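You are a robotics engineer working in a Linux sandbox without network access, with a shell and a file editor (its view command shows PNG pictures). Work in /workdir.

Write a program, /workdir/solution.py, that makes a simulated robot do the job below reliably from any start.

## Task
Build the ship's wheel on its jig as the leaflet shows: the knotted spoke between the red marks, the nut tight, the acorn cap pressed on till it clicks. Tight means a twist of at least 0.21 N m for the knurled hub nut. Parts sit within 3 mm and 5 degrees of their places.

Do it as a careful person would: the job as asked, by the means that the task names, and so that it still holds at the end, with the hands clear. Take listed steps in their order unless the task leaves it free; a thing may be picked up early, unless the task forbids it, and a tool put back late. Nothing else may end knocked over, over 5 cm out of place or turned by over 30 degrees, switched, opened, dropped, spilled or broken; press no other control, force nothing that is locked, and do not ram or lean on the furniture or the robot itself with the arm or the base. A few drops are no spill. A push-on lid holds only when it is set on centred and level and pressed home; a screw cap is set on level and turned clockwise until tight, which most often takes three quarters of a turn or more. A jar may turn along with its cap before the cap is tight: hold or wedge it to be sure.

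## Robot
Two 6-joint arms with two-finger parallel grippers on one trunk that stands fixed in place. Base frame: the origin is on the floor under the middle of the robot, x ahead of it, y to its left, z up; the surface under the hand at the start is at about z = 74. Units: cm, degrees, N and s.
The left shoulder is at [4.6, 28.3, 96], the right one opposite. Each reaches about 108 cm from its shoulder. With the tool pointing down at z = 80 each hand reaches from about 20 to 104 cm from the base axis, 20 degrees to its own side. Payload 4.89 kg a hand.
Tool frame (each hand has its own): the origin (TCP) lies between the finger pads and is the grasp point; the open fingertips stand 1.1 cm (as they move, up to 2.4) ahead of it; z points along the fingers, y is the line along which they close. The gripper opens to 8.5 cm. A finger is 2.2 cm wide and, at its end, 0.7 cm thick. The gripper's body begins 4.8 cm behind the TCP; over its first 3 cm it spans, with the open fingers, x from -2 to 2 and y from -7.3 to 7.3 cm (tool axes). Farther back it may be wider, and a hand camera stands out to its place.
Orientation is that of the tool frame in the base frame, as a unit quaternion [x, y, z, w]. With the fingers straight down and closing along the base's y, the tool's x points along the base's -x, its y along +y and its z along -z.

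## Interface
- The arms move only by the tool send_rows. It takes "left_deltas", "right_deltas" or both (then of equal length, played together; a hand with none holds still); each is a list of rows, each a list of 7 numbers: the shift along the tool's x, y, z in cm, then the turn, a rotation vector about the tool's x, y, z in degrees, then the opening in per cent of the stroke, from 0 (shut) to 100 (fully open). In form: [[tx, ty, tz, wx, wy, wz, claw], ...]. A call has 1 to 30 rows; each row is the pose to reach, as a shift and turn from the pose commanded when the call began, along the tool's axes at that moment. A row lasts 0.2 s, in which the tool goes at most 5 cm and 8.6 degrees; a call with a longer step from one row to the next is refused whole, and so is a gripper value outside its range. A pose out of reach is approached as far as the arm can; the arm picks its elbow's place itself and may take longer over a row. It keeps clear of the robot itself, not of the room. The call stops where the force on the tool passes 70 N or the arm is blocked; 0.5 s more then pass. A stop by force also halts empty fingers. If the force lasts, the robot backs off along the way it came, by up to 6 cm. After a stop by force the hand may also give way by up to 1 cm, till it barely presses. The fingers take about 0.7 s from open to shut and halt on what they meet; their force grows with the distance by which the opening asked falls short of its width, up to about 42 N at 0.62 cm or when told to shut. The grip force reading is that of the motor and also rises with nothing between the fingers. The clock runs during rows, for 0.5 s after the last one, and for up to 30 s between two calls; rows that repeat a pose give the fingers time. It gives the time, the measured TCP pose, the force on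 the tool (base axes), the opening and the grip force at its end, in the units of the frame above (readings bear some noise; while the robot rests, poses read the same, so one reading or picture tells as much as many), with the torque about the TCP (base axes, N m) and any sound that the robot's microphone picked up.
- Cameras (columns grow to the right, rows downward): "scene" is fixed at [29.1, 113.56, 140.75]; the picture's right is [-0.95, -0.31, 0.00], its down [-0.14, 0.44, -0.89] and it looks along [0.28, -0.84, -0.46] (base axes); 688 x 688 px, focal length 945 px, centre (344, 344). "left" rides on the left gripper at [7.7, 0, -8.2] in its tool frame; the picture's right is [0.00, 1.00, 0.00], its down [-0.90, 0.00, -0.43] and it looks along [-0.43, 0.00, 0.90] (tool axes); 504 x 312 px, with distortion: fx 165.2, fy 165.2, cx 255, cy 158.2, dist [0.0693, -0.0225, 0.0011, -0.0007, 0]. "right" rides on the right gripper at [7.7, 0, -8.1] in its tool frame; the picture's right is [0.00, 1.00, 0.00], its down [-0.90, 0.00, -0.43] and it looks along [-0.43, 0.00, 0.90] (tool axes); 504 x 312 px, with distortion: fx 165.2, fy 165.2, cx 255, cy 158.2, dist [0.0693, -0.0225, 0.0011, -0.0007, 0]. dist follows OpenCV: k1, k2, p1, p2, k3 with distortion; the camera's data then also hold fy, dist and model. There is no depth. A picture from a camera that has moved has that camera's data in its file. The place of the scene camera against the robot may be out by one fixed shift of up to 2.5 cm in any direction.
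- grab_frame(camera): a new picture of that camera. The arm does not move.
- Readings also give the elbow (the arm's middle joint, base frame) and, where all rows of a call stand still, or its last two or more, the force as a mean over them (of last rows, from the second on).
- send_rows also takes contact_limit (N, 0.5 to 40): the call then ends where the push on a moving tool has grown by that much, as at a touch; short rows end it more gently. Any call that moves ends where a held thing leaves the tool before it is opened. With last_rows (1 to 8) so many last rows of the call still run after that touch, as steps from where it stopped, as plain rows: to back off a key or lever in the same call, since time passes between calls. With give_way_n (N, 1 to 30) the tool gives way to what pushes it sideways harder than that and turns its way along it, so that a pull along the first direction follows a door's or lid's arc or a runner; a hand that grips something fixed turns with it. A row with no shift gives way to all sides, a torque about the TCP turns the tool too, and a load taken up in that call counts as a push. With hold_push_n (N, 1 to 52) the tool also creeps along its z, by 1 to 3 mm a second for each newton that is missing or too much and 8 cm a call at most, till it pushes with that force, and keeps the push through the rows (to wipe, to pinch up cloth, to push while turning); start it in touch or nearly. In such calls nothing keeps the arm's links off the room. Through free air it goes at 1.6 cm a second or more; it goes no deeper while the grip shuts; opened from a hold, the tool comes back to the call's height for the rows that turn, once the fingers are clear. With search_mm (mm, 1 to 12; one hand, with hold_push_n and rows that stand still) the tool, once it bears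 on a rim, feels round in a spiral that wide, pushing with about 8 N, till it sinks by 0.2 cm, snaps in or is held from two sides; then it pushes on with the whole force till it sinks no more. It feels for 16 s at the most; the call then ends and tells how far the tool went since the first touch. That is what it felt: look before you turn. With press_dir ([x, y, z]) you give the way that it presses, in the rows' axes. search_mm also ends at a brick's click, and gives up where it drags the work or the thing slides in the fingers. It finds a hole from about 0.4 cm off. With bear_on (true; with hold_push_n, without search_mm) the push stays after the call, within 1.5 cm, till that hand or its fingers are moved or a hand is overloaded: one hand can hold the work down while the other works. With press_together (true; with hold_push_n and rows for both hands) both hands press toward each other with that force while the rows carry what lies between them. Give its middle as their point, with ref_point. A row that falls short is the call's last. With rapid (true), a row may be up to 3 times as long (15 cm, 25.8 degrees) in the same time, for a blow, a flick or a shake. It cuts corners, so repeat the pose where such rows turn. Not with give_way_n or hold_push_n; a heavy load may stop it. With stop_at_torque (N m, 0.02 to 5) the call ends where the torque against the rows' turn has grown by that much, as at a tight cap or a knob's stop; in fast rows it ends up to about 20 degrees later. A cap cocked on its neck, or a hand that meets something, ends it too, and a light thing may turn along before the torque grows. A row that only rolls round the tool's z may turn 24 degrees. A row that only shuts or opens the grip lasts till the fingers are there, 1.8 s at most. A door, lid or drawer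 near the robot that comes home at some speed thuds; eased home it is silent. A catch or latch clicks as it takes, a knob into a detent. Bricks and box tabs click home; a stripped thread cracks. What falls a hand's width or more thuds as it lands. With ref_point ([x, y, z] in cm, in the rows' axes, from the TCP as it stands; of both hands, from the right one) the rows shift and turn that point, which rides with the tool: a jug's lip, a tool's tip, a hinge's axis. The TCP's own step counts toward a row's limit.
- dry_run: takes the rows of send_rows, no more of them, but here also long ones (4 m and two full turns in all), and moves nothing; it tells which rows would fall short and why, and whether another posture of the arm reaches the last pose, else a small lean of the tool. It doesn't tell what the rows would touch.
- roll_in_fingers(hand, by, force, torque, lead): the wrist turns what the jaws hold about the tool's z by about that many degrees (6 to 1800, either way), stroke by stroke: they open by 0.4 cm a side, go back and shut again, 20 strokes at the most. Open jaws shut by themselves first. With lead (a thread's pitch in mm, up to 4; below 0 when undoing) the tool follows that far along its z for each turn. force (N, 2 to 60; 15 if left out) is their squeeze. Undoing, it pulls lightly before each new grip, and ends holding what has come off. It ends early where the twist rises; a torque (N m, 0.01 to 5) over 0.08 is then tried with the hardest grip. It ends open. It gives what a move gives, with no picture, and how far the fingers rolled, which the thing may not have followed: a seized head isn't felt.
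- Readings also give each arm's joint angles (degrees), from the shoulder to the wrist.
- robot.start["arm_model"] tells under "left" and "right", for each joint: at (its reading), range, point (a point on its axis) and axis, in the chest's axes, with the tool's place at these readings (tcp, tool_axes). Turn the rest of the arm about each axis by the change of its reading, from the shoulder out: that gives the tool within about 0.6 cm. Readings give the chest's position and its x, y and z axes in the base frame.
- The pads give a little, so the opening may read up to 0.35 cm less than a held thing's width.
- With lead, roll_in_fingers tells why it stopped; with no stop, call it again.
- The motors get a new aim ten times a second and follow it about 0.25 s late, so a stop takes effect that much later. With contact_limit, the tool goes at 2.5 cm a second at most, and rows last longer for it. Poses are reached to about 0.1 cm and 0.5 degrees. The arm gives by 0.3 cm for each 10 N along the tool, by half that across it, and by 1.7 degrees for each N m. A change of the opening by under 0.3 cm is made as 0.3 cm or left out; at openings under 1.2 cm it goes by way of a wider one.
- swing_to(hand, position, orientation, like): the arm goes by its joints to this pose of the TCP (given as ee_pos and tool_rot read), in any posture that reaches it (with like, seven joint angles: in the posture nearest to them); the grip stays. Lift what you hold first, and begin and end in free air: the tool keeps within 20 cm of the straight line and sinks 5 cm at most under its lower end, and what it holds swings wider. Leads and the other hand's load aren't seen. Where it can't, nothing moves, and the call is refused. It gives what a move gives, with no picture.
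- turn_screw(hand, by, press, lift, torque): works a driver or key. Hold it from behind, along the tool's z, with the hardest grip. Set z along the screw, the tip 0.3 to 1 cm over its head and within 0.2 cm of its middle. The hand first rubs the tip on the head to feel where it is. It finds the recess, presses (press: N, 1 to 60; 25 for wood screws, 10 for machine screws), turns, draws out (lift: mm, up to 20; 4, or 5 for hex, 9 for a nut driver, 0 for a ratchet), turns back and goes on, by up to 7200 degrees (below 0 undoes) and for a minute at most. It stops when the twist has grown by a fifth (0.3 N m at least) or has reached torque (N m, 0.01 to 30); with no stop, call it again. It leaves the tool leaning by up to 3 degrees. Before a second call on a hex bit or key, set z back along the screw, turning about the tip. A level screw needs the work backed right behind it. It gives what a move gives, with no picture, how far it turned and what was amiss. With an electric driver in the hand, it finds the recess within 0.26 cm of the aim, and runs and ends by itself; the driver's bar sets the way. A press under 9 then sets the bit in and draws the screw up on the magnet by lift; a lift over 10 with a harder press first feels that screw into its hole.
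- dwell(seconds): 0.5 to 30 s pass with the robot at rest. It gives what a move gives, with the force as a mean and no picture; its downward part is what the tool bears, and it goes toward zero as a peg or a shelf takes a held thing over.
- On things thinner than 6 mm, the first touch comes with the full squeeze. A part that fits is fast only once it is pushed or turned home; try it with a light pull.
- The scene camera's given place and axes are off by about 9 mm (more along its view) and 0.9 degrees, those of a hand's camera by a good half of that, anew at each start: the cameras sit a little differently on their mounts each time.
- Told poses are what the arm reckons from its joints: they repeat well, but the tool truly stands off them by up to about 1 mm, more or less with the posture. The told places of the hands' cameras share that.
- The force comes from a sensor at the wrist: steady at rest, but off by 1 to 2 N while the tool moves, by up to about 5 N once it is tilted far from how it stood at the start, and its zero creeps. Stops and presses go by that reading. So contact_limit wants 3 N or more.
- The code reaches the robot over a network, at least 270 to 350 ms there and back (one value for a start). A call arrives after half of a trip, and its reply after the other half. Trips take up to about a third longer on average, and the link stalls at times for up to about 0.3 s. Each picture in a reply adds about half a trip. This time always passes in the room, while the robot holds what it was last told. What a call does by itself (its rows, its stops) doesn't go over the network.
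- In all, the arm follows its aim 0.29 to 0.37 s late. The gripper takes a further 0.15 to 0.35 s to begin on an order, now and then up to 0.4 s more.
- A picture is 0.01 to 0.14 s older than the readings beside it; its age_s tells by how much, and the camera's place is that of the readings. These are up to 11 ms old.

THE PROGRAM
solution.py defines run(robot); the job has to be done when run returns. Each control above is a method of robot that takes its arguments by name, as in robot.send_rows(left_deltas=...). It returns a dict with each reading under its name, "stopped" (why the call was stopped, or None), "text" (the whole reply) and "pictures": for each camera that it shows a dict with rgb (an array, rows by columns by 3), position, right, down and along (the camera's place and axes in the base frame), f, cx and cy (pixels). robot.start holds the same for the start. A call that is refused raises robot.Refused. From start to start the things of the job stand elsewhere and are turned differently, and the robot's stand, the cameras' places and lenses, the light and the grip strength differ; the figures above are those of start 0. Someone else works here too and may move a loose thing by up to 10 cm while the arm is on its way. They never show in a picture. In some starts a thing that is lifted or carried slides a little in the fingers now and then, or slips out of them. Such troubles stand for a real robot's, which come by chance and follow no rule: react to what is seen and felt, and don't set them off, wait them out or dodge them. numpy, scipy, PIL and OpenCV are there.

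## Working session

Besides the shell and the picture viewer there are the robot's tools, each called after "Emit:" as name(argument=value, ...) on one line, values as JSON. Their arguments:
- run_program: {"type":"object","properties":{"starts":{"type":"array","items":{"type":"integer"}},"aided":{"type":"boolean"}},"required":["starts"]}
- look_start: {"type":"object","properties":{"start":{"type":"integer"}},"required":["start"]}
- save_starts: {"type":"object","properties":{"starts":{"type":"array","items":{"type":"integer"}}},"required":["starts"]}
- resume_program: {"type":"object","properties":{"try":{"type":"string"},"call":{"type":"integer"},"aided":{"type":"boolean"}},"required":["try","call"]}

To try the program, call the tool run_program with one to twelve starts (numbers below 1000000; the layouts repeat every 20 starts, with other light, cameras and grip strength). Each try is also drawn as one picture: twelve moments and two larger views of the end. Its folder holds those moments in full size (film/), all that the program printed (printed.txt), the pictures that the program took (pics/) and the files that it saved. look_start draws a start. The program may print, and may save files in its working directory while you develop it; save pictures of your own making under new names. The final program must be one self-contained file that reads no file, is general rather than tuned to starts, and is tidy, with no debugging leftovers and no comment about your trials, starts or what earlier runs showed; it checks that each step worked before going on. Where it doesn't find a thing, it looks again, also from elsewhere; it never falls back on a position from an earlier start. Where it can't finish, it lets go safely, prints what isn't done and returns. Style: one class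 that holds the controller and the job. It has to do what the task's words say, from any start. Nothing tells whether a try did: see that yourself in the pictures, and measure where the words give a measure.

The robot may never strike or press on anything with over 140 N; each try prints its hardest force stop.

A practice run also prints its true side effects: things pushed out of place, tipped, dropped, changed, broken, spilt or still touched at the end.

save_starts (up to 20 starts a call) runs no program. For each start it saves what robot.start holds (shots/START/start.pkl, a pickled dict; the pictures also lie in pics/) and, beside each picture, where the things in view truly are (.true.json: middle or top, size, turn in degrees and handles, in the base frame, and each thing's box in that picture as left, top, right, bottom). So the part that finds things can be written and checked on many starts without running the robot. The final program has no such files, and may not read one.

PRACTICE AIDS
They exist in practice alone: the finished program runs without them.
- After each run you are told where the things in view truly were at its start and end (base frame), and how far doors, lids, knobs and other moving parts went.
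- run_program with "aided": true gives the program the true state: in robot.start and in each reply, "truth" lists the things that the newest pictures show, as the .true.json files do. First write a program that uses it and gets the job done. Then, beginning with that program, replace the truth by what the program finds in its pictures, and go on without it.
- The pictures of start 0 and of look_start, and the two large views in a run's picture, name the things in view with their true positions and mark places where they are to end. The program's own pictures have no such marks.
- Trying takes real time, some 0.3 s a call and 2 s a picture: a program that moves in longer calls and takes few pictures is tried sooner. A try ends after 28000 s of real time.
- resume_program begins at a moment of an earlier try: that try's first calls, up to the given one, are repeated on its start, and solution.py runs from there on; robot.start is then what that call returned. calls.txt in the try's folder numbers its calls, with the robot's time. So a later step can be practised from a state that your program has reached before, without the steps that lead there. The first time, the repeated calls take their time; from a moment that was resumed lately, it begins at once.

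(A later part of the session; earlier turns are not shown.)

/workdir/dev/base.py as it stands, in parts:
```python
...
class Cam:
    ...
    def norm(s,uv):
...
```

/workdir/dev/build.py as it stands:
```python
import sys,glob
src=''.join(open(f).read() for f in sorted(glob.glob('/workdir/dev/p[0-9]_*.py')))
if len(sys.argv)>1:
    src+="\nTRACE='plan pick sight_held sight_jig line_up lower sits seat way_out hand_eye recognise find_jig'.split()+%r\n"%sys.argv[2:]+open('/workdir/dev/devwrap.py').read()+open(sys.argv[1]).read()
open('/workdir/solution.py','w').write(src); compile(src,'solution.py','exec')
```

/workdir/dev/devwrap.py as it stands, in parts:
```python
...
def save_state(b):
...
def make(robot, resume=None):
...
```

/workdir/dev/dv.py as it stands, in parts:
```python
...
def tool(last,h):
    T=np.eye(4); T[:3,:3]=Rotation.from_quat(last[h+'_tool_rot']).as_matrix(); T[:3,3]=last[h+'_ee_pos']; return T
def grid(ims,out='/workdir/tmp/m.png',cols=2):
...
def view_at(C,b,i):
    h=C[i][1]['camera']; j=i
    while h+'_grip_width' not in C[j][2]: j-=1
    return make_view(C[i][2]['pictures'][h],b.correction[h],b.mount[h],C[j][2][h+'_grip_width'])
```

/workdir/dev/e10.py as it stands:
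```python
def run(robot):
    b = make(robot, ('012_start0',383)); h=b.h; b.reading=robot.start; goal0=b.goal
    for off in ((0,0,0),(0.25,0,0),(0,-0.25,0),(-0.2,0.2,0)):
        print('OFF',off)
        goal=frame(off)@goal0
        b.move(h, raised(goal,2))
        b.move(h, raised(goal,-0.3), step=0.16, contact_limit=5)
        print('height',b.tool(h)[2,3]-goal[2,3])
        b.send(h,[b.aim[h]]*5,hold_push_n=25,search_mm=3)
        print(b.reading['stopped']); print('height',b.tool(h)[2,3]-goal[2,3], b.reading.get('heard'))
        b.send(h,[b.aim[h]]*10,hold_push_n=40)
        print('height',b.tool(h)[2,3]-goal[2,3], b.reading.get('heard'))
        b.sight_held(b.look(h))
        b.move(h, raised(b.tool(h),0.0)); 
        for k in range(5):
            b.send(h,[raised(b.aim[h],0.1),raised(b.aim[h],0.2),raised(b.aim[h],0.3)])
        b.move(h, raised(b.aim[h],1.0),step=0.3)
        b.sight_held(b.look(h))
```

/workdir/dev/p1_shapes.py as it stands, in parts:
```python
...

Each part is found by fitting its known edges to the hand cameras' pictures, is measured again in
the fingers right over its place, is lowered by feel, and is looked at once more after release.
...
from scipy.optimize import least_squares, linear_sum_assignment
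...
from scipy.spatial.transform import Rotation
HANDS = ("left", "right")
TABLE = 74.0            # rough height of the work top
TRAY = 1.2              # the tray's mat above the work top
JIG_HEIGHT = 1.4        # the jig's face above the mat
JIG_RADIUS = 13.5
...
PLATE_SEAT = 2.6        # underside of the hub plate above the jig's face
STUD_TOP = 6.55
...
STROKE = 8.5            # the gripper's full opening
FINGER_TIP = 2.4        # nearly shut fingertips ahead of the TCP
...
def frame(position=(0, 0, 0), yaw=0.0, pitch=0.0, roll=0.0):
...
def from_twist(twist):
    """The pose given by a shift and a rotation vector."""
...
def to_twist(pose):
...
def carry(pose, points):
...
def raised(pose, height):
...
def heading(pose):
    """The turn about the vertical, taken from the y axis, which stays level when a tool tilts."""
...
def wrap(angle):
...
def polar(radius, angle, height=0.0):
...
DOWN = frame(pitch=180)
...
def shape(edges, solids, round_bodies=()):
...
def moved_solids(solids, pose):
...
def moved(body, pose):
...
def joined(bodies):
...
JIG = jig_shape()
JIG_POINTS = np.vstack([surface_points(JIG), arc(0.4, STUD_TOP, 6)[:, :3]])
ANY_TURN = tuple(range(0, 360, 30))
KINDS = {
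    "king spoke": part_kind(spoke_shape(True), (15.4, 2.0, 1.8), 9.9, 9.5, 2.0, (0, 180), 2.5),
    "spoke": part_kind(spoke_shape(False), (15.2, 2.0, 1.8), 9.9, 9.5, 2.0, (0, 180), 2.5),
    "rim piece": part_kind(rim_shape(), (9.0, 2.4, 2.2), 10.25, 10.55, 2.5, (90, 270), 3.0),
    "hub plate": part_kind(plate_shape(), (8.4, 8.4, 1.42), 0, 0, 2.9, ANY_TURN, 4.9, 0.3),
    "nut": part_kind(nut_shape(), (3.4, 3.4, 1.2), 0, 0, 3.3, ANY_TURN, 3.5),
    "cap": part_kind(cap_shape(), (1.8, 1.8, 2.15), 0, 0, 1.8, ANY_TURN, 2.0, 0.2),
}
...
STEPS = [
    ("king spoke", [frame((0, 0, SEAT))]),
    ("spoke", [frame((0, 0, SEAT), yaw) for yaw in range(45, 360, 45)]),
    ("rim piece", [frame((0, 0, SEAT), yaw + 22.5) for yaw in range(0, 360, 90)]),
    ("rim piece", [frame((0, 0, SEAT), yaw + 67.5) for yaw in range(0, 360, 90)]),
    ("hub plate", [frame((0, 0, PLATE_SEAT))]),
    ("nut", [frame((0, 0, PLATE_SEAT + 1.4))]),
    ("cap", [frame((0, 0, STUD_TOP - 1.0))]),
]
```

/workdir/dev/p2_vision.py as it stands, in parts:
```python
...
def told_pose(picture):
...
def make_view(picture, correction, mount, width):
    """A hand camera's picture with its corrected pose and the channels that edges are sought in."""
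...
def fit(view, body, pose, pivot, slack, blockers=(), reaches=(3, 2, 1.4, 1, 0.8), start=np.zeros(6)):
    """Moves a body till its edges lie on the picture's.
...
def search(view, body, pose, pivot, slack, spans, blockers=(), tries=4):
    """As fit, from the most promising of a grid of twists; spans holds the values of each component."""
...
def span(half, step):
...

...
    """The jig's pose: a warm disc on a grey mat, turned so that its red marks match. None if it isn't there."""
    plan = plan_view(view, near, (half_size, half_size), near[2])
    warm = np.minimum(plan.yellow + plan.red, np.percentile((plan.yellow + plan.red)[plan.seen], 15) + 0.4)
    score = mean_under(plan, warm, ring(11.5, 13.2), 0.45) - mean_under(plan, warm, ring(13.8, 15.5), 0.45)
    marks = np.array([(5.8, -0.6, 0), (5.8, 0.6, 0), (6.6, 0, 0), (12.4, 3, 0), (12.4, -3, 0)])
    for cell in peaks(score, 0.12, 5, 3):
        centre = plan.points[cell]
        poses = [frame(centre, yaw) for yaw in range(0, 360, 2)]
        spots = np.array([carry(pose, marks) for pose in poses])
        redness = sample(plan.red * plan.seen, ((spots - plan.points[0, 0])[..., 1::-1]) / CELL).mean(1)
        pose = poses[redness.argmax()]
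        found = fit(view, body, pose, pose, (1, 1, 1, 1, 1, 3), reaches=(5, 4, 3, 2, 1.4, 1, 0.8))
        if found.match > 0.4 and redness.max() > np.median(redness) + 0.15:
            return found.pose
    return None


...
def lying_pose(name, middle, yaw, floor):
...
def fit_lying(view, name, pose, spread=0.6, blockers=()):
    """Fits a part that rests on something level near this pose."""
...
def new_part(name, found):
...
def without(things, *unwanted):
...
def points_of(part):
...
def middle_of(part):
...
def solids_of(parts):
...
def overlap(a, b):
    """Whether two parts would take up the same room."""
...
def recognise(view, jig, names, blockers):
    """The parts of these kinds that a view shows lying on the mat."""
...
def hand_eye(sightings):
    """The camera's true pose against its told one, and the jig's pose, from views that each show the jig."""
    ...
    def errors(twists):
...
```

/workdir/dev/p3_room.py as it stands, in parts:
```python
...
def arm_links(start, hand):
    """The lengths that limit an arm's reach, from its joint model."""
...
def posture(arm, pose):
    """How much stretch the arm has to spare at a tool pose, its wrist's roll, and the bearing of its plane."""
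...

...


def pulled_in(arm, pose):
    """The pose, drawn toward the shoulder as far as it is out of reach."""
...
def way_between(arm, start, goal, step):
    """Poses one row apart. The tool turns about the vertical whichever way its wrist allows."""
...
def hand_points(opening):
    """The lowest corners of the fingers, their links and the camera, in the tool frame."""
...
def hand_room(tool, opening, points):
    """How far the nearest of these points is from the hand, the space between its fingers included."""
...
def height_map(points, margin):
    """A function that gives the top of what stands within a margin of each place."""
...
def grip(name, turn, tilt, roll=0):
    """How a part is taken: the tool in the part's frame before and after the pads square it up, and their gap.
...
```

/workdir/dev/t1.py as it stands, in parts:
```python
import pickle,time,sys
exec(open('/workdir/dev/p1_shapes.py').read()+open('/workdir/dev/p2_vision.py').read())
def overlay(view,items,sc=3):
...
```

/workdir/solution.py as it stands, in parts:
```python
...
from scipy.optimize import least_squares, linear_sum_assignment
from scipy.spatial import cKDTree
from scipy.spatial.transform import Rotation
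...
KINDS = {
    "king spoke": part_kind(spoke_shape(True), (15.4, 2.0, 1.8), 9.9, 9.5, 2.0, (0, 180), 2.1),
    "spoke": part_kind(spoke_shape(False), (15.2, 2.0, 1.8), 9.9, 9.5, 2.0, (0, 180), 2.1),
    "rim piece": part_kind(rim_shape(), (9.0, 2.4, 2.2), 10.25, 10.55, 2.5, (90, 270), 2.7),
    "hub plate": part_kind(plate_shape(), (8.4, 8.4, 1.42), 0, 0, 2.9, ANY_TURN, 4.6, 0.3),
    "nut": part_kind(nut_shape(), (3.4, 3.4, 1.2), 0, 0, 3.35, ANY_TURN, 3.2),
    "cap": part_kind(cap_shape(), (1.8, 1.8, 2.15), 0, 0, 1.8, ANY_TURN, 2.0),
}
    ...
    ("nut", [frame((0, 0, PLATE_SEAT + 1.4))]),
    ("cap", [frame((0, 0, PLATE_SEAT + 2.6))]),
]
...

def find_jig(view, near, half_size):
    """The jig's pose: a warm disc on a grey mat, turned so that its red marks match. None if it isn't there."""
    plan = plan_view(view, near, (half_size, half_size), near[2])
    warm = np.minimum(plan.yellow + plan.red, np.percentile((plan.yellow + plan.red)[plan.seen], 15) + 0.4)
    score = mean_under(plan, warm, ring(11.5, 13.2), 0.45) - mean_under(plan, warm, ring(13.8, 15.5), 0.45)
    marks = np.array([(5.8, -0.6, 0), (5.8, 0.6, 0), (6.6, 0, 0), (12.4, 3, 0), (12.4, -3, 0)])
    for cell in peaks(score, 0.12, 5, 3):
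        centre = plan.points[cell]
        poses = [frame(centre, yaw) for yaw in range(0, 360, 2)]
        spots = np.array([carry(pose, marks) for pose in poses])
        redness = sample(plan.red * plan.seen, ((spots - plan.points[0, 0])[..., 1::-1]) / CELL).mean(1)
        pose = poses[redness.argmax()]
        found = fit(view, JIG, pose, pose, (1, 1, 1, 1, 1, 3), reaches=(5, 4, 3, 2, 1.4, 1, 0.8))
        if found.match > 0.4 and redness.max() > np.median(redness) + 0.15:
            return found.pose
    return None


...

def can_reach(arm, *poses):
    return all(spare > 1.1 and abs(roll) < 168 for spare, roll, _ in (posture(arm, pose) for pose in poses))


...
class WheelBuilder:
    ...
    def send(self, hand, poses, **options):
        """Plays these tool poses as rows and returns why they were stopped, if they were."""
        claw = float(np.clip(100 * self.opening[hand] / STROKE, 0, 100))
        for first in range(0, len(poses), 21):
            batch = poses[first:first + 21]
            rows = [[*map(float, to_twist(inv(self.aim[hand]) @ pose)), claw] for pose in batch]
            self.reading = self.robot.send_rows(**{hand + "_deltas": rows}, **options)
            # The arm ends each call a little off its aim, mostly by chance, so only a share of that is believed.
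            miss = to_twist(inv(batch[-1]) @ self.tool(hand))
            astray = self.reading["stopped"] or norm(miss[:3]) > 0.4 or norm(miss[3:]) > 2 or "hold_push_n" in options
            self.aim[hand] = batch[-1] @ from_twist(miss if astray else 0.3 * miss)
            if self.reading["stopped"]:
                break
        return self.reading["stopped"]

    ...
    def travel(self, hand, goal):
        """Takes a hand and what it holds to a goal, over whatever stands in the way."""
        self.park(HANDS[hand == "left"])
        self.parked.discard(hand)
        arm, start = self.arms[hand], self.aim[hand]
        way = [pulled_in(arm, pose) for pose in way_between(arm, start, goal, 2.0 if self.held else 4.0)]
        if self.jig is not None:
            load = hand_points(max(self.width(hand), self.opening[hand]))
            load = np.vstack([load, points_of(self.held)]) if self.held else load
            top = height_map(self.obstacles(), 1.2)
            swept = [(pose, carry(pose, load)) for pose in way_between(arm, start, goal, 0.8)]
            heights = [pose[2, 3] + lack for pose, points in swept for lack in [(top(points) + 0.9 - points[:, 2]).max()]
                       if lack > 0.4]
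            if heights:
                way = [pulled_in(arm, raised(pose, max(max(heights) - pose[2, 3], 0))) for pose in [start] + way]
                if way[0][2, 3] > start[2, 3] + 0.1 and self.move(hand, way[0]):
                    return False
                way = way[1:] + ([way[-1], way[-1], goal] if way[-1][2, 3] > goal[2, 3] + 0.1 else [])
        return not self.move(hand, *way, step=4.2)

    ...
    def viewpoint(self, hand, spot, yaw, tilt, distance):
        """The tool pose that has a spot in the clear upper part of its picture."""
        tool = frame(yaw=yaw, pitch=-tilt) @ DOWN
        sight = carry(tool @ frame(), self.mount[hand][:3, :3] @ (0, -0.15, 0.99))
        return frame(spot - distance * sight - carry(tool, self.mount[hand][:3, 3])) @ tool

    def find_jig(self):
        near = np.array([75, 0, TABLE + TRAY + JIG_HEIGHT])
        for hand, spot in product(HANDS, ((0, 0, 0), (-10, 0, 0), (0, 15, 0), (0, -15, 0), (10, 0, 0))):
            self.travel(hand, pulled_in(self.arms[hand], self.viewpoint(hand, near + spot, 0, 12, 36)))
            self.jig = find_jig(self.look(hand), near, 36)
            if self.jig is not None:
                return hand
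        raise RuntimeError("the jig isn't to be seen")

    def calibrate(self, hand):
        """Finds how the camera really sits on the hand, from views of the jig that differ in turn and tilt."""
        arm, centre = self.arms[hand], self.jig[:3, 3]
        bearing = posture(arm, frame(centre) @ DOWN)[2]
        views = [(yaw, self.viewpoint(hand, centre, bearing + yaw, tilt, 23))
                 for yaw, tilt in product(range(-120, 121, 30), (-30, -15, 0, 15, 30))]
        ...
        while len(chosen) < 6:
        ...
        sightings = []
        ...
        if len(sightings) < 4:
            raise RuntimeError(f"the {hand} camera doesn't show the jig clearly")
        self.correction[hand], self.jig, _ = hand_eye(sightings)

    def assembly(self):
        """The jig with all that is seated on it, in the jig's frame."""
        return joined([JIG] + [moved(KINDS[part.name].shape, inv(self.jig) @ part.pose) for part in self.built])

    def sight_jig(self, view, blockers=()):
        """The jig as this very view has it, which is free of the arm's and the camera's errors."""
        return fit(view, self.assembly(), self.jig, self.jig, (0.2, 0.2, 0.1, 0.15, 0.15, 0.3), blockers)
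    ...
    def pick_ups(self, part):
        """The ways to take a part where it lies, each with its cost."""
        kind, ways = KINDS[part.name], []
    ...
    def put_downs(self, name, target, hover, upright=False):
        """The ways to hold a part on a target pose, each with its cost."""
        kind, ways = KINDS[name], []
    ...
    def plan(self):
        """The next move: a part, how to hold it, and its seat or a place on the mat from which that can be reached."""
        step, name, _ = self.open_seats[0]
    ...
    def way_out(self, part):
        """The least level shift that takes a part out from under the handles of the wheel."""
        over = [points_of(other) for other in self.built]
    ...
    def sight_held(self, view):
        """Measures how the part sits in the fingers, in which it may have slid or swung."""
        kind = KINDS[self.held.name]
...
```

```bash
cd /workdir/dev; cp p4_job.py old_p4_v1.txt; python3 - <<'E'
s=open('p1_shapes.py').read()
s=s.replace('''STUD_TOP = 6.55
''','''STUD_TOP = 6.55
THREAD = 0.65           # the nut meets the thread this far above the plate
PITCH_MM = 1.25
NUT_TORQUE = 0.28       # N m; the job asks for 0.21 at least
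''')
s=s.replace('''9.9, 9.5, 2.0, (0, 180), 2.1),
    "spoke"''','''9.9, 9.5, 2.0, (0, 180), 2.5),
    "spoke"''').replace('9.9, 9.5, 2.0, (0, 180), 2.1)','9.9, 9.5, 2.0, (0, 180), 2.5)').replace('(90, 270), 2.7)','(90, 270), 3.0)').replace('ANY_TURN, 4.6, 0.3)','ANY_TURN, 4.9, 0.3)').replace('3.35, ANY_TURN, 3.2)','3.3, ANY_TURN, 3.5)').replace('1.8, ANY_TURN, 2.0)','1.8, ANY_TURN, 2.0, 0.2)')
s=s.replace('("cap", [frame((0, 0, PLATE_SEAT + 2.6))])','("cap", [frame((0, 0, STUD_TOP - 1.0))])')
s=s.replace('from scipy.spatial import cKDTree','from scipy.spatial import Delaunay, cKDTree')
open('p1_shapes.py','w').write(s)
s=open('p2_vision.py').read()
s=s.replace('def find_jig(view, near, half_size):','def find_jig(view, body, near, half_size):').replace('found = fit(view, JIG, pose, pose, (1, 1, 1, 1, 1, 3)','found = fit(view, body, pose, pose, (1, 1, 1, 1, 1, 3)')
open('p2_vision.py','w').write(s)
E
cat > p4_job.py <<'E'


# ---------------------------------------------------------------- the controller and the job

TILTS = (0, 8, -8, 15, -15, 22, -22, 30, -30, 38, -38)
ROLLS = (0, 5, -5, 10, -10, 15, -15)
NO_WAY = 99.0           # the cost of what can't be done
SETBACKS = 30           # so many failed moves end the job
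# Places on the mat to look at, in the jig's frame.
LOOKOUTS = [(-3, 25), (8, 27), (-3, -25), (8, -27), (12, 16), (-11, 18), (-11, 33), (12, -16), (-11, -18), (-11, -33),
            (10, 37), (10, -37), (-17, 0), (17, 0)]


class Stuck(Exception):
    """The job can't go on."""


class WheelBuilder:
    def __init__(self, robot):
        self.robot = robot
        self.reading = robot.start
        self.arms = {hand: arm_links(robot.start, hand) for hand in HANDS}
        self.mount = {hand: inv(self.tool(hand)) @ told_pose(robot.start["pictures"][hand]) for hand in HANDS}
        self.correction = {hand: np.eye(4) for hand in HANDS}
        self.aim = {hand: self.tool(hand) for hand in HANDS}
        self.opening = {hand: STROKE for hand in HANDS}
        self.parked = set()
        self.sounds = ""
        self.jig = None
        self.mat = np.zeros((0, 2))     # points known to be on the mat
        self.loose = []                 # parts that lie about
        self.built = []                 # parts on their seats
        self.held = None                # the part in the fingers; its pose is in the tool frame
        self.last_seen = None           # where the part that was handled last may be
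        self.open_seats = [(step, name, seat) for step, (name, seats) in enumerate(STEPS) for seat in seats]

    # ------------------------------------------------------------ moving

    def tool(self, hand):
        pose = frame(self.reading[hand + "_ee_pos"])
        pose[:3, :3] = Rotation.from_quat(self.reading[hand + "_tool_rot"]).as_matrix()
        return pose

    def width(self, hand):
        return self.reading[hand + "_grip_width"]

    def note(self, reply):
        self.reading = reply
        self.sounds += f" {reply.get('heard') or ''}"
        if self.held:
            self.last_seen = carry(self.tool(self.held.hand), middle_of(self.held))
            if self.width(self.held.hand) < KINDS[self.held.name].grip_width - 0.9:
                self.held = None

    def send(self, hand, poses, **options):
        """Plays these tool poses as rows and returns why they were stopped, if they were."""
        claw = float(np.clip(100 * self.opening[hand] / STROKE, 0, 100))
        most = 30 if options else 21
        for first in range(0, len(poses), most):
            batch = poses[first:first + most]
            rows = [[*map(float, to_twist(inv(self.aim[hand]) @ pose)), claw] for pose in batch]
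            self.note(self.robot.send_rows(**{hand + "_deltas": rows}, **options))
            # The arm ends each call a little off its aim, mostly by chance, so only a share of that is believed.
            miss = to_twist(inv(batch[-1]) @ self.tool(hand))
            astray = self.reading["stopped"] or norm(miss[:3]) > 0.4 or norm(miss[3:]) > 2 or "search_mm" in options
            self.aim[hand] = batch[-1] @ from_twist(miss if astray else 0.3 * miss)
            if self.reading["stopped"]:
                break
        return self.reading["stopped"]

    def move(self, hand, *goals, step=3.5, **options):
        poses = [self.aim[hand]]
        for goal in goals:
            poses += way_between(self.arms[hand], poses[-1], goal, step)
        return self.send(hand, poses[1:], **options)

    def set_fingers(self, hand, opening):
        self.opening[hand] = opening
        self.send(hand, [self.aim[hand]])

    def obstacles(self, but=None):
        jig = carry(self.jig, JIG_POINTS)
        return np.vstack([jig] + [points_of(part) for part in self.built + self.loose if part is not but])

    def travel(self, hand, goal):
        """Takes a hand and what it holds to a goal, over whatever stands in the way."""
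        self.park(HANDS[hand == "left"])
        self.parked.discard(hand)
        arm, start = self.arms[hand], self.aim[hand]
        way = [pulled_in(arm, pose) for pose in way_between(arm, start, goal, 2.0 if self.held else 4.0)]
        if self.jig is not None:
            load = hand_points(max(self.width(hand), self.opening[hand]))
            load = np.vstack([load, points_of(self.held)]) if self.held else load
            top = height_map(self.obstacles(), 1.2)
            swept = [(pose, carry(pose, load)) for pose in way_between(arm, start, goal, 0.8)]
            heights = [pose[2, 3] + lack for pose, points in swept for lack in [(top(points) + 1.2 - points[:, 2]).max()]
                       if lack > 0.5]
            if heights:
                way = [pulled_in(arm, raised(pose, max(max(heights) - pose[2, 3], 0))) for pose in [start] + way]
                if way[0][2, 3] > start[2, 3] + 0.1 and self.move(hand, way[0]):
                    return False
                way = way[1:] + ([way[-1], way[-1], goal] if way[-1][2, 3] > goal[2, 3] + 0.1 else [])
        return not self.move(hand, *way, step=4.2)

    def park(self, hand):
        if hand not in self.parked:
            self.parked.add(hand)
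            side = self.arms[hand].base + (46, 0, 8)
            here = self.tool(hand)
            self.move(hand, pulled_in(self.arms[hand], raised(here, max(TABLE + 20 - here[2, 3], 0))), frame(side) @ DOWN)

    # ------------------------------------------------------------ looking

    def look(self, hand):
        picture = self.robot.grab_frame(camera=hand)["pictures"][hand]
        return make_view(picture, self.correction[hand], self.mount[hand], self.width(hand))

    def viewpoint(self, hand, spot, yaw, tilt, distance):
        """The tool pose that has a spot in the clear upper part of its picture."""
        tool = frame(yaw=yaw, pitch=-tilt) @ DOWN
        sight = carry(tool, self.mount[hand][:3, :3] @ (0, -0.15, 0.99))
        return frame(spot - distance * sight - carry(tool, self.mount[hand][:3, 3])) @ tool

    def look_at(self, spot, distance, yaw=0):
        """A view of a spot from the hand on its side."""
        hand = min(HANDS, key=lambda hand: norm(self.arms[hand].base - spot) + 8 * (hand in self.parked))
        poses = [self.viewpoint(hand, spot, yaw, tilt, distance) for tilt in (-10, 0, 10, 20, 30)]
        pose = next((pose for pose in poses if can_reach(self.arms[hand], pose)), poses[-1])
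        self.opening[hand] = STROKE
        self.travel(hand, pulled_in(self.arms[hand], pose))
        return self.look(hand)

    def locate_jig(self):
        near = np.array([75, 0, TABLE + TRAY + JIG_HEIGHT]) if self.jig is None else self.jig[:3, 3]
        for offset in ((0, 0, 0), (-10, 0, 0), (0, 15, 0), (0, -15, 0), (10, 0, 0), (-10, 25, 0), (-10, -25, 0)):
            jig = find_jig(self.look_at(near + offset, 36), self.assembly(), near, 36)
            if jig is not None:
                return self.place_jig(jig)
        raise Stuck("the jig isn't to be seen")

    def place_jig(self, jig):
        for part in self.built:
            part.pose = jig @ inv(self.jig) @ part.pose
        self.jig = jig

    def calibrate(self, hand):
        """Finds how the camera really sits on the hand, from views of the jig that differ in turn and tilt."""
        arm, centre = self.arms[hand], self.jig[:3, 3]
        bearing = posture(arm, frame(centre) @ DOWN)[2]
        views = [(yaw, self.viewpoint(hand, centre, bearing + yaw, tilt, 23))
                 for yaw, tilt in product(range(-120, 121, 30), (-30, -15, 0, 15, 30))]
        views = [(yaw, pose) for yaw, pose in views if can_reach(arm, pose) and pose[2, 3] > centre[2] + STUD_TOP + 3]
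        chosen = sorted(views, key=lambda view: abs(view[0]))[:1]
        while views and len(chosen) < 6:
            chosen.append(max(views, key=lambda view: min(
                norm(view[1][:3, :3] - other[:3, :3]) + 2 * norm(view[1][:3, 2] - other[:3, 2]) for _, other in chosen)))
        sightings = []
        for _, pose in sorted(chosen, key=lambda view: view[0]):
            self.travel(hand, pose)
            view = self.look(hand)
            spans = (span(1.5, 0.3), span(1.5, 0.3), span(1.2, 0.6), [0], [0], [0])
            found = search(view, JIG, self.jig, self.jig, (1, 1, 1, 1, 1, 1), spans)
            if found.match > 0.45:
                sightings.append((view, found.pose))
        if len(sightings) < 4:
            return False
        correction, jig, error = hand_eye(sightings)
        if error < 0.5:
            self.correction[hand], self.jig = correction, jig
        return error < 0.5

    def assembly(self):
        """The jig with all that is seated on it, in the jig's frame."""
        return joined([JIG] + [moved(KINDS[part.name].shape, inv(self.jig) @ part.pose) for part in self.built])

    def sight_jig(self, view, blockers=()):
        """The jig as this very view has it, which is free of the arm's and the camera's errors."""
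        return fit(view, self.assembly(), self.jig, self.jig, (0.2, 0.2, 0.1, 0.15, 0.15, 0.3), blockers)

    def lacking(self, name):
        return sum(entry[1] == name for entry in self.open_seats) > sum(part.name == name for part in self.loose)

    def survey(self, name):
        """Looks over the mat, from one place after another, till all parts of a kind are found."""
        spots = list(carry(self.jig, [(x, y, 0) for x, y in LOOKOUTS]))
        if self.last_seen is not None:
            last = np.r_[self.last_seen[:2], self.jig[2, 3]]
            spots = [last] + sorted(spots, key=lambda spot: norm(spot - last))
        for spot in spots:
            if self.lacking(name):
                self.take_stock(self.look_at(spot, 25))

    def take_stock(self, view):
        """Brings the list of loose parts up to date with what a view shows."""
        assembly = [moved_solids(self.assembly().solids, self.jig)]
        for part in self.loose:
            found = fit_lying(view, part.name, part.pose, 0.3, assembly + solids_of(without(self.loose, part)))
            if found.count > 0.6 * part.count and found.match < 0.35:
                self.loose = without(self.loose, part)
        for part in recognise(view, self.jig, {name for _, name, _ in self.open_seats}, assembly):
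            rivals = [other for other in self.loose if overlap(part, other)]
            if all(part.match * part.count > other.match * other.count for other in rivals):
                self.loose = without(self.loose, *rivals) + [part]
                self.mat = np.vstack([self.mat, points_of(part)[::4, :2]])

    # ------------------------------------------------------------ planning

    def pick_ups(self, part, others):
        """The ways to take a part where it lies, each with its cost."""
        kind, ways = KINDS[part.name], []
        others = others[norm(others - middle_of(part), axis=1) < 16]
        for hand, turn, tilt in product(HANDS, kind.grip_turns, TILTS):
            for roll in ROLLS:
                hold = grip(part.name, turn, tilt, roll)
                tool = part.pose @ hold.before
                if can_reach(self.arms[hand], tool, raised(tool, 3)):
                    room = hand_room(tool, hold.opening, others) if len(others) else 1.0
                    if room > -0.3:
                        cost = abs(tilt) / 10 + abs(roll) / 3 + 12 * max(0.5 - room, 0)
                        cost += norm(self.arms[hand].base - tool[:3, 3]) / 50 + abs(posture(self.arms[hand], tool)[1]) / 300
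                        ways.append(SimpleNamespace(hand=hand, hold=hold, cost=cost))
                    break
        return ways

    def put_downs(self, name, target, others, upright=False):
        """The ways to hold a part on a target pose, each with its cost."""
        kind, ways = KINDS[name], []
        others = others[norm(others - carry(target, kind.middle), axis=1) < 16]
        beside = others[norm(others[:, :2] - target[:2, 3], axis=1) > 1] if kind.is_round else others
        for hand, turn, tilt in product(HANDS, kind.grip_turns, TILTS[:1] if upright else TILTS):
            hold = grip(name, turn, tilt)
            tool = target @ hold.after
            if can_reach(self.arms[hand], tool, raised(tool, kind.hover)):
                if not len(beside) or hand_room(tool, hold.opening, beside) > 0:
                    cost = abs(posture(self.arms[hand], tool)[1]) / 300 + 1.5 * (turn == 180 and not kind.is_round)
                    ways.append(SimpleNamespace(hand=hand, hold=hold, cost=cost))
        return ways

    @staticmethod
    def best_pair(name, pick_ups, put_downs):
        """The cheapest grip that serves both to take a part and to put it down."""
        pairs = [SimpleNamespace(cost=up.cost + down.cost, hand=up.hand, hold=up.hold, spin=down.hold.turn - up.hold.turn)
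                 for up, down in product(pick_ups, put_downs) if up.hand == down.hand and up.hold.tilt == down.hold.tilt
                 and (KINDS[name].is_round or up.hold.turn == down.hold.turn)]
        return min(pairs, key=lambda pair: pair.cost, default=SimpleNamespace(cost=NO_WAY))

    def free_places(self, name, others):
        """Poses in which a part could lie on the mat, clear of everything else."""
        kind, floor = KINDS[name], self.jig[2, 3] - JIG_HEIGHT
        mat = Delaunay(np.vstack([self.mat, carry(self.jig, JIG_POINTS)[:, :2]]))
        taken, places = cKDTree(others[:, :2]), []
        for x, y, yaw in product(span(18, 3), span(39, 3), [0] if kind.is_round else range(0, 360, 45)):
            pose = lying_pose(name, carry(self.jig, (x, y, 0)), yaw, floor)
            points = carry(pose, kind.points[::3])[:, :2]
            if np.hypot(x, y) > JIG_RADIUS and taken.query(points)[0].min() > 1.5 and mat.find_simplex(points).min() >= 0:
                places.append(pose)
        return places

    def relay(self, part, pick_ups, put_downs):
        """The best move to a place on the mat from which the part can be taken to one of its seats."""
        others = self.obstacles(but=part)
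        places = self.free_places(part.name, others)
        best = SimpleNamespace(cost=NO_WAY)
        for place in places[::1 + len(places) // 60]:
            first = self.best_pair(part.name, pick_ups, self.put_downs(part.name, place, others))
            if first.cost < best.cost:
                there = SimpleNamespace(name=part.name, pose=place)
                first.cost += self.best_pair(part.name, self.pick_ups(there, others), put_downs).cost
                if first.cost < best.cost:
                    best, best.target = first, place @ frame(yaw=first.spin)
        return best

    def plan(self):
        """The next move: a part, how to hold it, and its seat or a place on the mat from which that can be reached."""
        step, name, _ = self.open_seats[0]
        parts = [part for part in self.loose if part.name == name]
        seats = [entry for entry in self.open_seats if entry[1] == name]
        if not parts:
            raise Stuck(f"no {name} is to be seen")
        ups = [self.pick_ups(part, self.obstacles(but=part)) for part in parts]
        downs = [self.put_downs(name, self.jig @ seat, self.obstacles(), name in ("nut", "cap")) for _, _, seat in seats]
        moves = [[self.best_pair(name, up, down) for down in downs] for up in ups]
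        costs = np.array([[min(move.cost, 12) + 5 * (not up) - 30 * (entry[0] == step) for move, entry in zip(row, seats)]
                          for row, up in zip(moves, ups)])
        matched = [(i, j) for i, j in zip(*linear_sum_assignment(costs)) if seats[j][0] == step]
        for i, j in sorted(matched, key=lambda pair: costs[pair]):
            move = moves[i][j]
            if move.cost < NO_WAY:
                move.entry, move.target = seats[j], self.jig @ seats[j][2] @ frame(yaw=move.spin)
            else:
                move = self.relay(parts[i], ups[i], downs[j])
                move.entry = None
            if move.cost < NO_WAY:
                move.part = parts[i]
                return move
        raise Stuck(f"no {name} can be brought to its seat")

    # ------------------------------------------------------------ handling parts

    def pick(self, hand, part, hold):
        """Takes a part and lifts it free. False if it isn't where it was last seen, or doesn't come along."""
        kind = KINDS[part.name]
        self.opening[hand] = hold.opening
        arrived = self.travel(hand, part.pose @ hold.before @ frame((0, 0, -3.5)))
        self.loose, self.last_seen = without(self.loose, part), middle_of(part)
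        blockers = [moved_solids(self.assembly().solids, self.jig)] + solids_of(self.loose)
        found = fit_lying(self.look(hand), part.name, part.pose, blockers=blockers)
        if not arrived or found.match < 0.5:
            return False
        goal = found.pose @ hold.before
        self.move(hand, goal @ frame((0, 0, -kind.height - 0.3)))
        self.move(hand, goal, step=0.4, contact_limit=8)
        if self.tool(hand)[2, 3] < goal[2, 3] + 0.7:
            self.set_fingers(hand, 0)
        if self.opening[hand] or abs(self.width(hand) - kind.grip_width + 0.05) > 0.45:
            self.release(hand)
            return False
        self.held = SimpleNamespace(name=part.name, hand=hand, pose=inv(self.tool(hand)) @ goal @ inv(hold.after))
        aside = self.way_out(new_part(part.name, found))
        here = self.aim[hand]
        way = [raised(here, 0.9), frame(aside) @ raised(here, 0.9)] if aside.any() else []
        self.move(hand, *way, pulled_in(self.arms[hand], frame(aside) @ raised(here, 3)), step=0.7)
        return self.held is not None

    def way_out(self, part):
        """The least level shift that takes a part out from under the handles of the wheel."""
        over = [points_of(other) for other in self.built]
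        beside = [points_of(other) for other in self.loose]
        own = points_of(part)[:, :2]
        if not over or norm(middle_of(part)[:2] - self.jig[:2, 3]) < JIG_RADIUS:
            return np.zeros(3)
        over, beside = (cKDTree(np.vstack(points)[:, :2]) for points in (over, over + beside))
        shifts = [np.zeros(3)] + [polar(r, a) for r in (0.7, 1.4, 2.1, 2.8) for a in range(0, 360, 30)]
        outward = middle_of(part) - self.jig[:3, 3]
        shifts = [shift for shift in shifts if shift @ outward >= 0]
        return max(shifts, key=lambda shift: min(over.query(own + shift[:2])[0].min(), 0.8)
                   + min(beside.query(own + shift[:2])[0].min(), 0.5) - 0.05 * norm(shift))

    def sight_held(self, view):
        """Measures how the part sits in the fingers, in which it may have slid or swung."""
        kind = KINDS[self.held.name]
        pivot = view.tool @ frame((0, 0, FINGER_TIP - 0.8))
        spans = (span(0.9, 0.15), [0], span(0.6, 0.2), [0], span(12, 3), [0])
        found = search(view, kind.shape, view.tool @ self.held.pose, pivot, (0.3, 0.1, 0.15, 0.7, 3, 0.7), spans)
        if found.match > 0.4:
            self.held.pose = inv(view.tool) @ found.pose
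        return found

    def line_up(self, hand, target):
        """Brings the held part right over its target and returns the tool's pose for seating it, or None."""
        kind = KINDS[self.held.name]
        in_jig = inv(self.jig) @ target
        self.travel(hand, raised(target @ inv(self.held.pose), kind.hover))
        for _ in range(3):
            if not self.held:
                return None
            view = self.look(hand)
            if self.sight_held(view).match <= 0.4:
                return None
            jig = self.sight_jig(view, [moved_solids(kind.shape.solids, view.tool @ self.held.pose)])
            goal = jig.pose @ in_jig @ inv(self.held.pose)
            if jig.match < 0.35 or not can_reach(self.arms[hand], goal, spare=0.3):
                return None
            error = to_twist(inv(view.tool) @ raised(goal, kind.hover))
            self.move(hand, raised(goal, kind.hover))
            if norm(error[:3]) < 0.3 and norm(error[3:]) < 1.5:
                break
        return goal if self.held else None

    def lower(self, hand, goal):
        """Lowers the held part, feeling for its way if it catches, and tells whether it got down to the goal."""
        self.move(hand, raised(goal, -0.5), step=0.16, contact_limit=9)
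        if self.held and self.tool(hand)[2, 3] > goal[2, 3] + 0.3:
            down = [float(x) for x in -self.aim[hand][2, :3]]
            self.send(hand, [self.aim[hand]] * 5, hold_push_n=10, search_mm=2.5, press_dir=down)
        return self.tool(hand)[2, 3] < goal[2, 3] + 0.3

    def release(self, hand):
        self.held = None
        self.set_fingers(hand, self.opening[hand] or self.width(hand) + 1.0)
        self.move(hand, pulled_in(self.arms[hand], self.aim[hand] @ frame((0, 0, -3.5))), step=1.0)

    def lay_down(self, hand, place):
        """Lays the held part on the mat."""
        name = self.held.name
        self.travel(hand, raised(place @ inv(self.held.pose), 2.5))
        if self.held:
            self.sight_held(self.look(hand))
            self.move(hand, raised(place @ inv(self.held.pose), -0.6), step=0.25, contact_limit=6)
            self.release(hand)
            found = fit_lying(self.look(hand), name, place, blockers=solids_of(self.loose))
            if found.match > 0.5:
                self.loose.append(new_part(name, found))

    def set_aside(self):
        """Lays the held part on the nearest free place, or else down where it is."""
        hand, name = self.held.hand, self.held.name
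        here, others = self.tool(hand) @ self.held.pose, self.obstacles()
        places = self.free_places(name, others)
        if KINDS[name].is_round:
            places = [place @ frame(yaw=heading(here)) for place in places]
        places.sort(key=lambda place: norm(carry(place, KINDS[name].middle) - self.last_seen)
                    + abs(wrap(heading(place) - heading(here))) / 15)
        for place in places:
            tool = place @ inv(self.held.pose)
            if can_reach(self.arms[hand], tool, raised(tool, 3)) and hand_room(tool, self.width(hand) + 1, others) > 0.3:
                return self.lay_down(hand, place)
        self.move(hand, raised(self.aim[hand], self.jig[2, 3] - JIG_HEIGHT - here[2, 3]), step=0.25, contact_limit=6)
        return self.release(hand)

    def seat(self, hand, target):
        """Lowers the held part into its seat, makes it fast, lets go, and checks that it sits there."""
        name = self.held.name
        for _ in range(3):
            goal = self.line_up(hand, target)
            if goal is None:
                return False
            self.sounds = ""
            down = self.lower(hand, raised(goal, THREAD if name == "nut" else 0))
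            if down or not self.held:
                break
            self.move(hand, raised(goal, KINDS[name].hover), step=1.0)
        else:
            return False
        if name == "nut" and down:
            self.tighten(hand, goal)
        self.release(hand)
        if name == "cap" and down:
            self.press_home(hand, target)
        return self.sits(self.look(hand), name, target)

    def tighten(self, hand, goal):
        """Runs the nut down its thread till it bears on the plate with the twist asked for."""
        self.held = None
        for _ in range(4):
            self.note(self.robot.roll_in_fingers(hand=hand, by=900, lead=PITCH_MM, torque=NUT_TORQUE))
            self.aim[hand], self.opening[hand] = self.tool(hand), self.width(hand)
            if "torque" in (self.reading["stopped"] or "") and self.tool(hand)[2, 3] < goal[2, 3] + 0.35:
                return
        raise Stuck("the nut doesn't come tight")

    def press_home(self, hand, target):
        """Presses on the cap's dome with shut fingertips, harder each time, till it snaps on."""
        if "snap" in self.sounds:
            return
        top = frame(carry(target, (0, 0, KINDS["cap"].height + FINGER_TIP)), heading(self.aim[hand])) @ DOWN
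        self.set_fingers(hand, 0)
        self.move(hand, raised(top, 1))
        self.move(hand, raised(top, -0.5), step=0.16, contact_limit=5)
        for force in (20, 35, 50):
            if "snap" not in self.sounds:
                self.send(hand, [self.aim[hand]] * 12, hold_push_n=force)
        self.move(hand, raised(self.aim[hand], 4), step=1.0)
        self.aim[hand] = self.tool(hand)
        self.set_fingers(hand, 4.0)
        if "snap" not in self.sounds:
            raise Stuck("the cap doesn't click on")

    def sits(self, view, name, target):
        """Whether a part is seen in its seat, neither shifted nor standing proud; if so it counts as built."""
        kind = KINDS[name]
        jig = self.sight_jig(view, [moved_solids(kind.shape.solids, target)]).pose
        expected = jig @ inv(self.jig) @ target
        pivot, blockers = expected @ frame(kind.middle), [moved_solids(self.assembly().solids, jig)]
        spin = 1e-3 if kind.is_round else 2
        level = fit(view, kind.shape, expected, pivot, (0.3, 0.3, 0.02, 0.2, 0.2, spin), blockers)
        free = fit(view, kind.shape, expected, pivot, (0.3, 0.3, 0.3, 2, 2, spin), blockers)
        shifts = [carry(found.pose, kind.points) - carry(expected, kind.points) for found in (level, free)]
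        print("   sits", level.match, free.match, norm(shifts[0], axis=1).max(), shifts[1][:, 2].min(), shifts[1][:, 2].max())
        proud = shifts[1][:, 2].max() > 0.3 and free.match > level.match + 0.1
        if level.match < 0.35 or norm(shifts[0], axis=1).max() > 0.28 or proud:
            return False
        level.pose = self.jig @ inv(jig) @ level.pose
        self.built.append(new_part(name, level))
        return True

    # ------------------------------------------------------------ the job

    def prepare(self):
        self.locate_jig()
        for hand in sorted(HANDS, key=lambda hand: hand in self.parked):
            self.opening[hand] = STROKE
            if not self.calibrate(hand):
                self.locate_jig()
                if not self.calibrate(hand):
                    raise Stuck(f"the {hand} camera doesn't show the jig clearly")
        for x, y in sorted(LOOKOUTS[:4], key=lambda spot: spot[1] * (1 if "left" in self.parked else -1)):
            self.take_stock(self.look_at(carry(self.jig, (x, y, 0)), 25))

    def next_move(self):
        """Brings one part to its seat or nearer to it. False after a setback."""
        self.survey(self.open_seats[0][1])
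        move = self.plan()
        if not self.pick(move.hand, move.part, move.hold):
            return False
        if move.entry is None:
            self.lay_down(move.hand, move.target)
        elif self.seat(move.hand, move.target):
            self.open_seats, self.last_seen = without(self.open_seats, move.entry), None
            return True
        else:
            if self.held:
                self.set_aside()
            if self.sight_jig(self.look_at(self.jig[:3, 3], 30)).match < 0.4:
                self.locate_jig()
        return False

    def build(self):
        try:
            self.prepare()
            setbacks = 0
            while self.open_seats:
                setbacks += not self.next_move()
                if setbacks > SETBACKS:
                    raise Stuck("too many moves went wrong")
            print("The wheel is built: the nut is tight and the cap has clicked on.")
        except (Stuck, self.robot.Refused) as trouble:
            print(f"Stopped: {trouble}. Not done: {', '.join(name for _, name, _ in self.open_seats)}.")
            if self.held:
                self.set_aside()
        for hand in HANDS:
            self.park(hand)


def run(robot):
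    WheelBuilder(robot).build()
E
python3 - <<'E'
s=open('/workdir/dev/p3_room.py').read()
s=s.replace('''def can_reach(arm, *poses):
    return all(spare > 1.1 and abs(roll) < 168 for spare, roll, _ in (posture(arm, pose) for pose in poses))''','''def can_reach(arm, *poses, spare=1.1):
    return all(left > spare and abs(roll) < 170 - 2 * spare for left, roll, _ in (posture(arm, pose) for pose in poses))''')
open('/workdir/dev/p3_room.py','w').write(s)
E
ls ../shots/13 ../shots/13/pics; python3 -c "
import json;d=json.load(open('/workdir/shots/13/pics/000_scene.true.json'));print(str(d)[:600])"
```

```text
../shots/13:
pics
start.pkl

../shots/13/pics:
000_left.json
000_left.png
000_left.true.json
000_right.json
000_right.png
000_right.true.json
000_scene.json
000_scene.png
000_scene.true.json
{'time_s': 0.0, 'things': [{'name': 'knotted king spoke', 'centre': [73.0, -20.0, 76.1], 'size': [15.4, 2.0, 1.8], 'yaw': -90.0, 'tilt': 0, 'foot_top_z': [75.2, 77.0], 'box': [440, 335, 460, 371]}, {'name': 'turned wheel spoke', 'centre': [70.8, 40.2, 76.1], 'size': [15.2, 2.0, 1.8], 'yaw': 90.0, 'tilt': 0, 'foot_top_z': [75.2, 77.0], 'box': [383, 497, 427, 602]}, {'name': 'turned wheel spoke', 'centre': [75.7, 40.0, 76.1], 'size': [15.2, 2.0, 1.8], 'yaw': 90.0, 'tilt': 0, 'foot_top_z': [75.2, 77.0], 'box': [325, 490, 377, 591]}, {'name': 'turned wheel spoke', 'centre': [80.6, 40.4, 76.1], 'si
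```

```bash
cd /workdir/dev; cat > t9.py <<'E'
from dv import *
import json
JJ={0:(70.5,5),2:(70.5,5),6:(70.5,5),1:(70.5,-10),15:(70.5,-10),3:(70.5,0),4:(70.5,-5),19:(70.5,-5),5:(65.5,0),7:(75.5,-5),8:(75.5,-5),9:(80.5,10),10:(80.5,0),11:(75.5,0),12:(75.5,0),13:(85.5,10),14:(85.5,-10),16:(65.5,-5),17:(85.5,-5),18:(80.5,5)}
NM={'knotted king spoke':'king spoke','turned wheel spoke':'spoke','curved rim piece':'rim piece','brass hub plate':'hub plate'}
def world(s):
    st=pickle.load(open(f'/workdir/shots/{s}/start.pkl','rb'))
    b=WheelBuilder(SimpleNamespace(start=st)); b.jig=frame((*JJ[s],76.6))
    seen=[]
    for cam in ('scene','left','right'):
        for t in json.load(open(f'/workdir/shots/{s}/pics/000_{cam}.true.json'))['things']:
            if t['name'] in NM and t['centre'] not in seen:
                seen.append(t['centre']); n=NM[t['name']]
                b.loose.append(SimpleNamespace(name=n,pose=lying_pose(n,t['centre'],t['yaw'],75.2),match=1,count=100))
    for n,p in (('hub plate',(-12.1,15.7)),('nut',(-12.5,-17.5)),('cap',(12.5,16.5))):
        if not any(q.name==n for q in b.loose): b.loose.append(SimpleNamespace(name=n,pose=lying_pose(n,np.add(JJ[s],p),0,75.2),match=1,count=100))
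    b.mat=np.vstack([points_of(p)[::4,:2] for p in b.loose])
    return b
if __name__=='__main__':
  for s in map(int,sys.argv[1:]):
    b=world(s); out=[]; t0=time.time(); n0=len(b.loose)
    try:
        while b.open_seats and len(out)<40:
            m=b.plan(); b.loose=without(b.loose,m.part)
            P=SimpleNamespace(name=m.part.name,pose=m.target,match=1,count=100)
            if m.entry is None: b.loose.append(P)
            else: b.built.append(P); b.open_seats=without(b.open_seats,m.entry)
            out.append(f"{m.part.name[0]}{m.hand[0].upper()}"+(f"t{m.hold.tilt}" if m.hold.tilt else '')+(f"r{m.hold.roll}" if m.hold.roll else '')+('>RELAY' if m.entry is None else '')+(f"({m.cost:.0f})" if m.cost>4.5 else ''))
    except Stuck as e: out.append(str(e))
    print(s,n0,' '.join(out),f'{time.time()-t0:.0f}s',flush=True)
E
python3 t9.py 0 1 2 3 4 5 6 7 8 9 > ../tmp/a.txt & python3 t9.py 10 11 12 13 14 15 16 17 18 19 > ../tmp/b.txt; wait; cat ../tmp/a.txt ../tmp/b.txt
```

```text
0 19 kR sL sL sL sL sL sL sL rR rR rR rR rR rR rR rR hL nR cL 2s
1 19 kR sL sL sL sR sL sL sL rR rR rR rR rR rR rR rR hL nR cL 2s
2 19 kR sL sL sL sL sL sL sL rR rR rR rR rR rR rR rR hL nR cL 2s
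3 19 kR sL sL sL sL sL sL sL rR rR rR rR rR rR rR rR hL nR cL 2s
4 19 kR sL sL sL sL sL sL sL rR rR rR rR rR rR rR rR hL nR cL 2s
5 19 kR sL sL sL sL sL sL sL rR rR rR rR rR rR rR rR hL nR cL 2s
6 19 kR sL sL sL sL sL sL sL rR rR rR rR rR rR rR rR hL nR cL 2s
7 19 kR sL sL sL sR sL sL sL rR rR rR rR rR rR rR rR hL nR cL 2s
8 19 kR sL sL sR sL sL sL sL rR rR rR rR rR rR rR rR hL nR cL 2s
9 19 kL sL sL sL sL sL sL sL rR rL rR rRt8 rR rR rLt8 rRt22(5) hL nL cL 2s
10 19 kRt8 sL sL sL sL sL sL sRt-8 rR rR rR rLt-30(6) rR rR rRt8 rRt15 hL nR cL 2s
11 19 kR sL sL sL sL sL sL sL rR rR rR rL rR rR rR rR hL nR cL 2s
12 19 kR sL sL sL sL sL sL sL rR rR rR rLt8 rR rR rR rR hL nR cL 2s
13 19 kRt-38(8) sL sL sL sL sL sLt-15(6) sLr-10(6) rR rRt22 rLt30(5) rRt22r-10(8) rR rLt8 rRr10(6) rRt38(6) hL nL cLr5 2s
14 19 kLt-38r-15(13) sR sL sL sRt8 sLt-15 sRt-22(6) sLt-15r-10>RELAY(13) sRt-15(6) rR rR rR rRr5>RELAY(10) rLt38(6) rR rR rRt15 rRt15r-5(6) hR nR cLt22>RELAY(6) cR 10s
15 19 kR sL sL sL sR sL sL sL rR rR rR rR rR rR rR rR hL nR cL 2s
16 19 kR sL sL sL sL sL sL sL rR rR rR rR rR rR rR rR hL nR cL 2s
17 19 kRt-15(5) sL sL sL sRt8 sRt-22(7) sLt-30(7) sLt-8r-10(7) rR rR rRr-5 rLt-30r-5(8) rR rR rRt22 rRt15r-5(6) hR nR cLt15>RELAY(5) cR 8s
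18 19 kLt8 sL sL sL sL sL sL sLt8 rR rR rR rLt-22(5) rL rR rR rRt15 hL nR cL 2s
19 19 kR sL sL sL sL sL sL sL rR rR rR rR rR rR rR rR hL nR cL 2s
```

```bash
cd /workdir/dev; cat > efull.py <<'E'
_nm=WheelBuilder.next_move
def _next(self):
    save_state(self); r=_nm(self); print('MOVE', r, 'real', round(time.time()-_t0)); return r
WheelBuilder.next_move=_next
_ts=WheelBuilder.take_stock
def _take(self, view):
    _ts(self, view); print('STOCK', {n: sum(p.name==n for p in self.loose) for n in KINDS})
WheelBuilder.take_stock=_take
_t0=time.time()
def run(robot):
    make(robot).build()
E
python3 build.py efull.py calibrate lay_down set_aside
```

```text
(no output)
```

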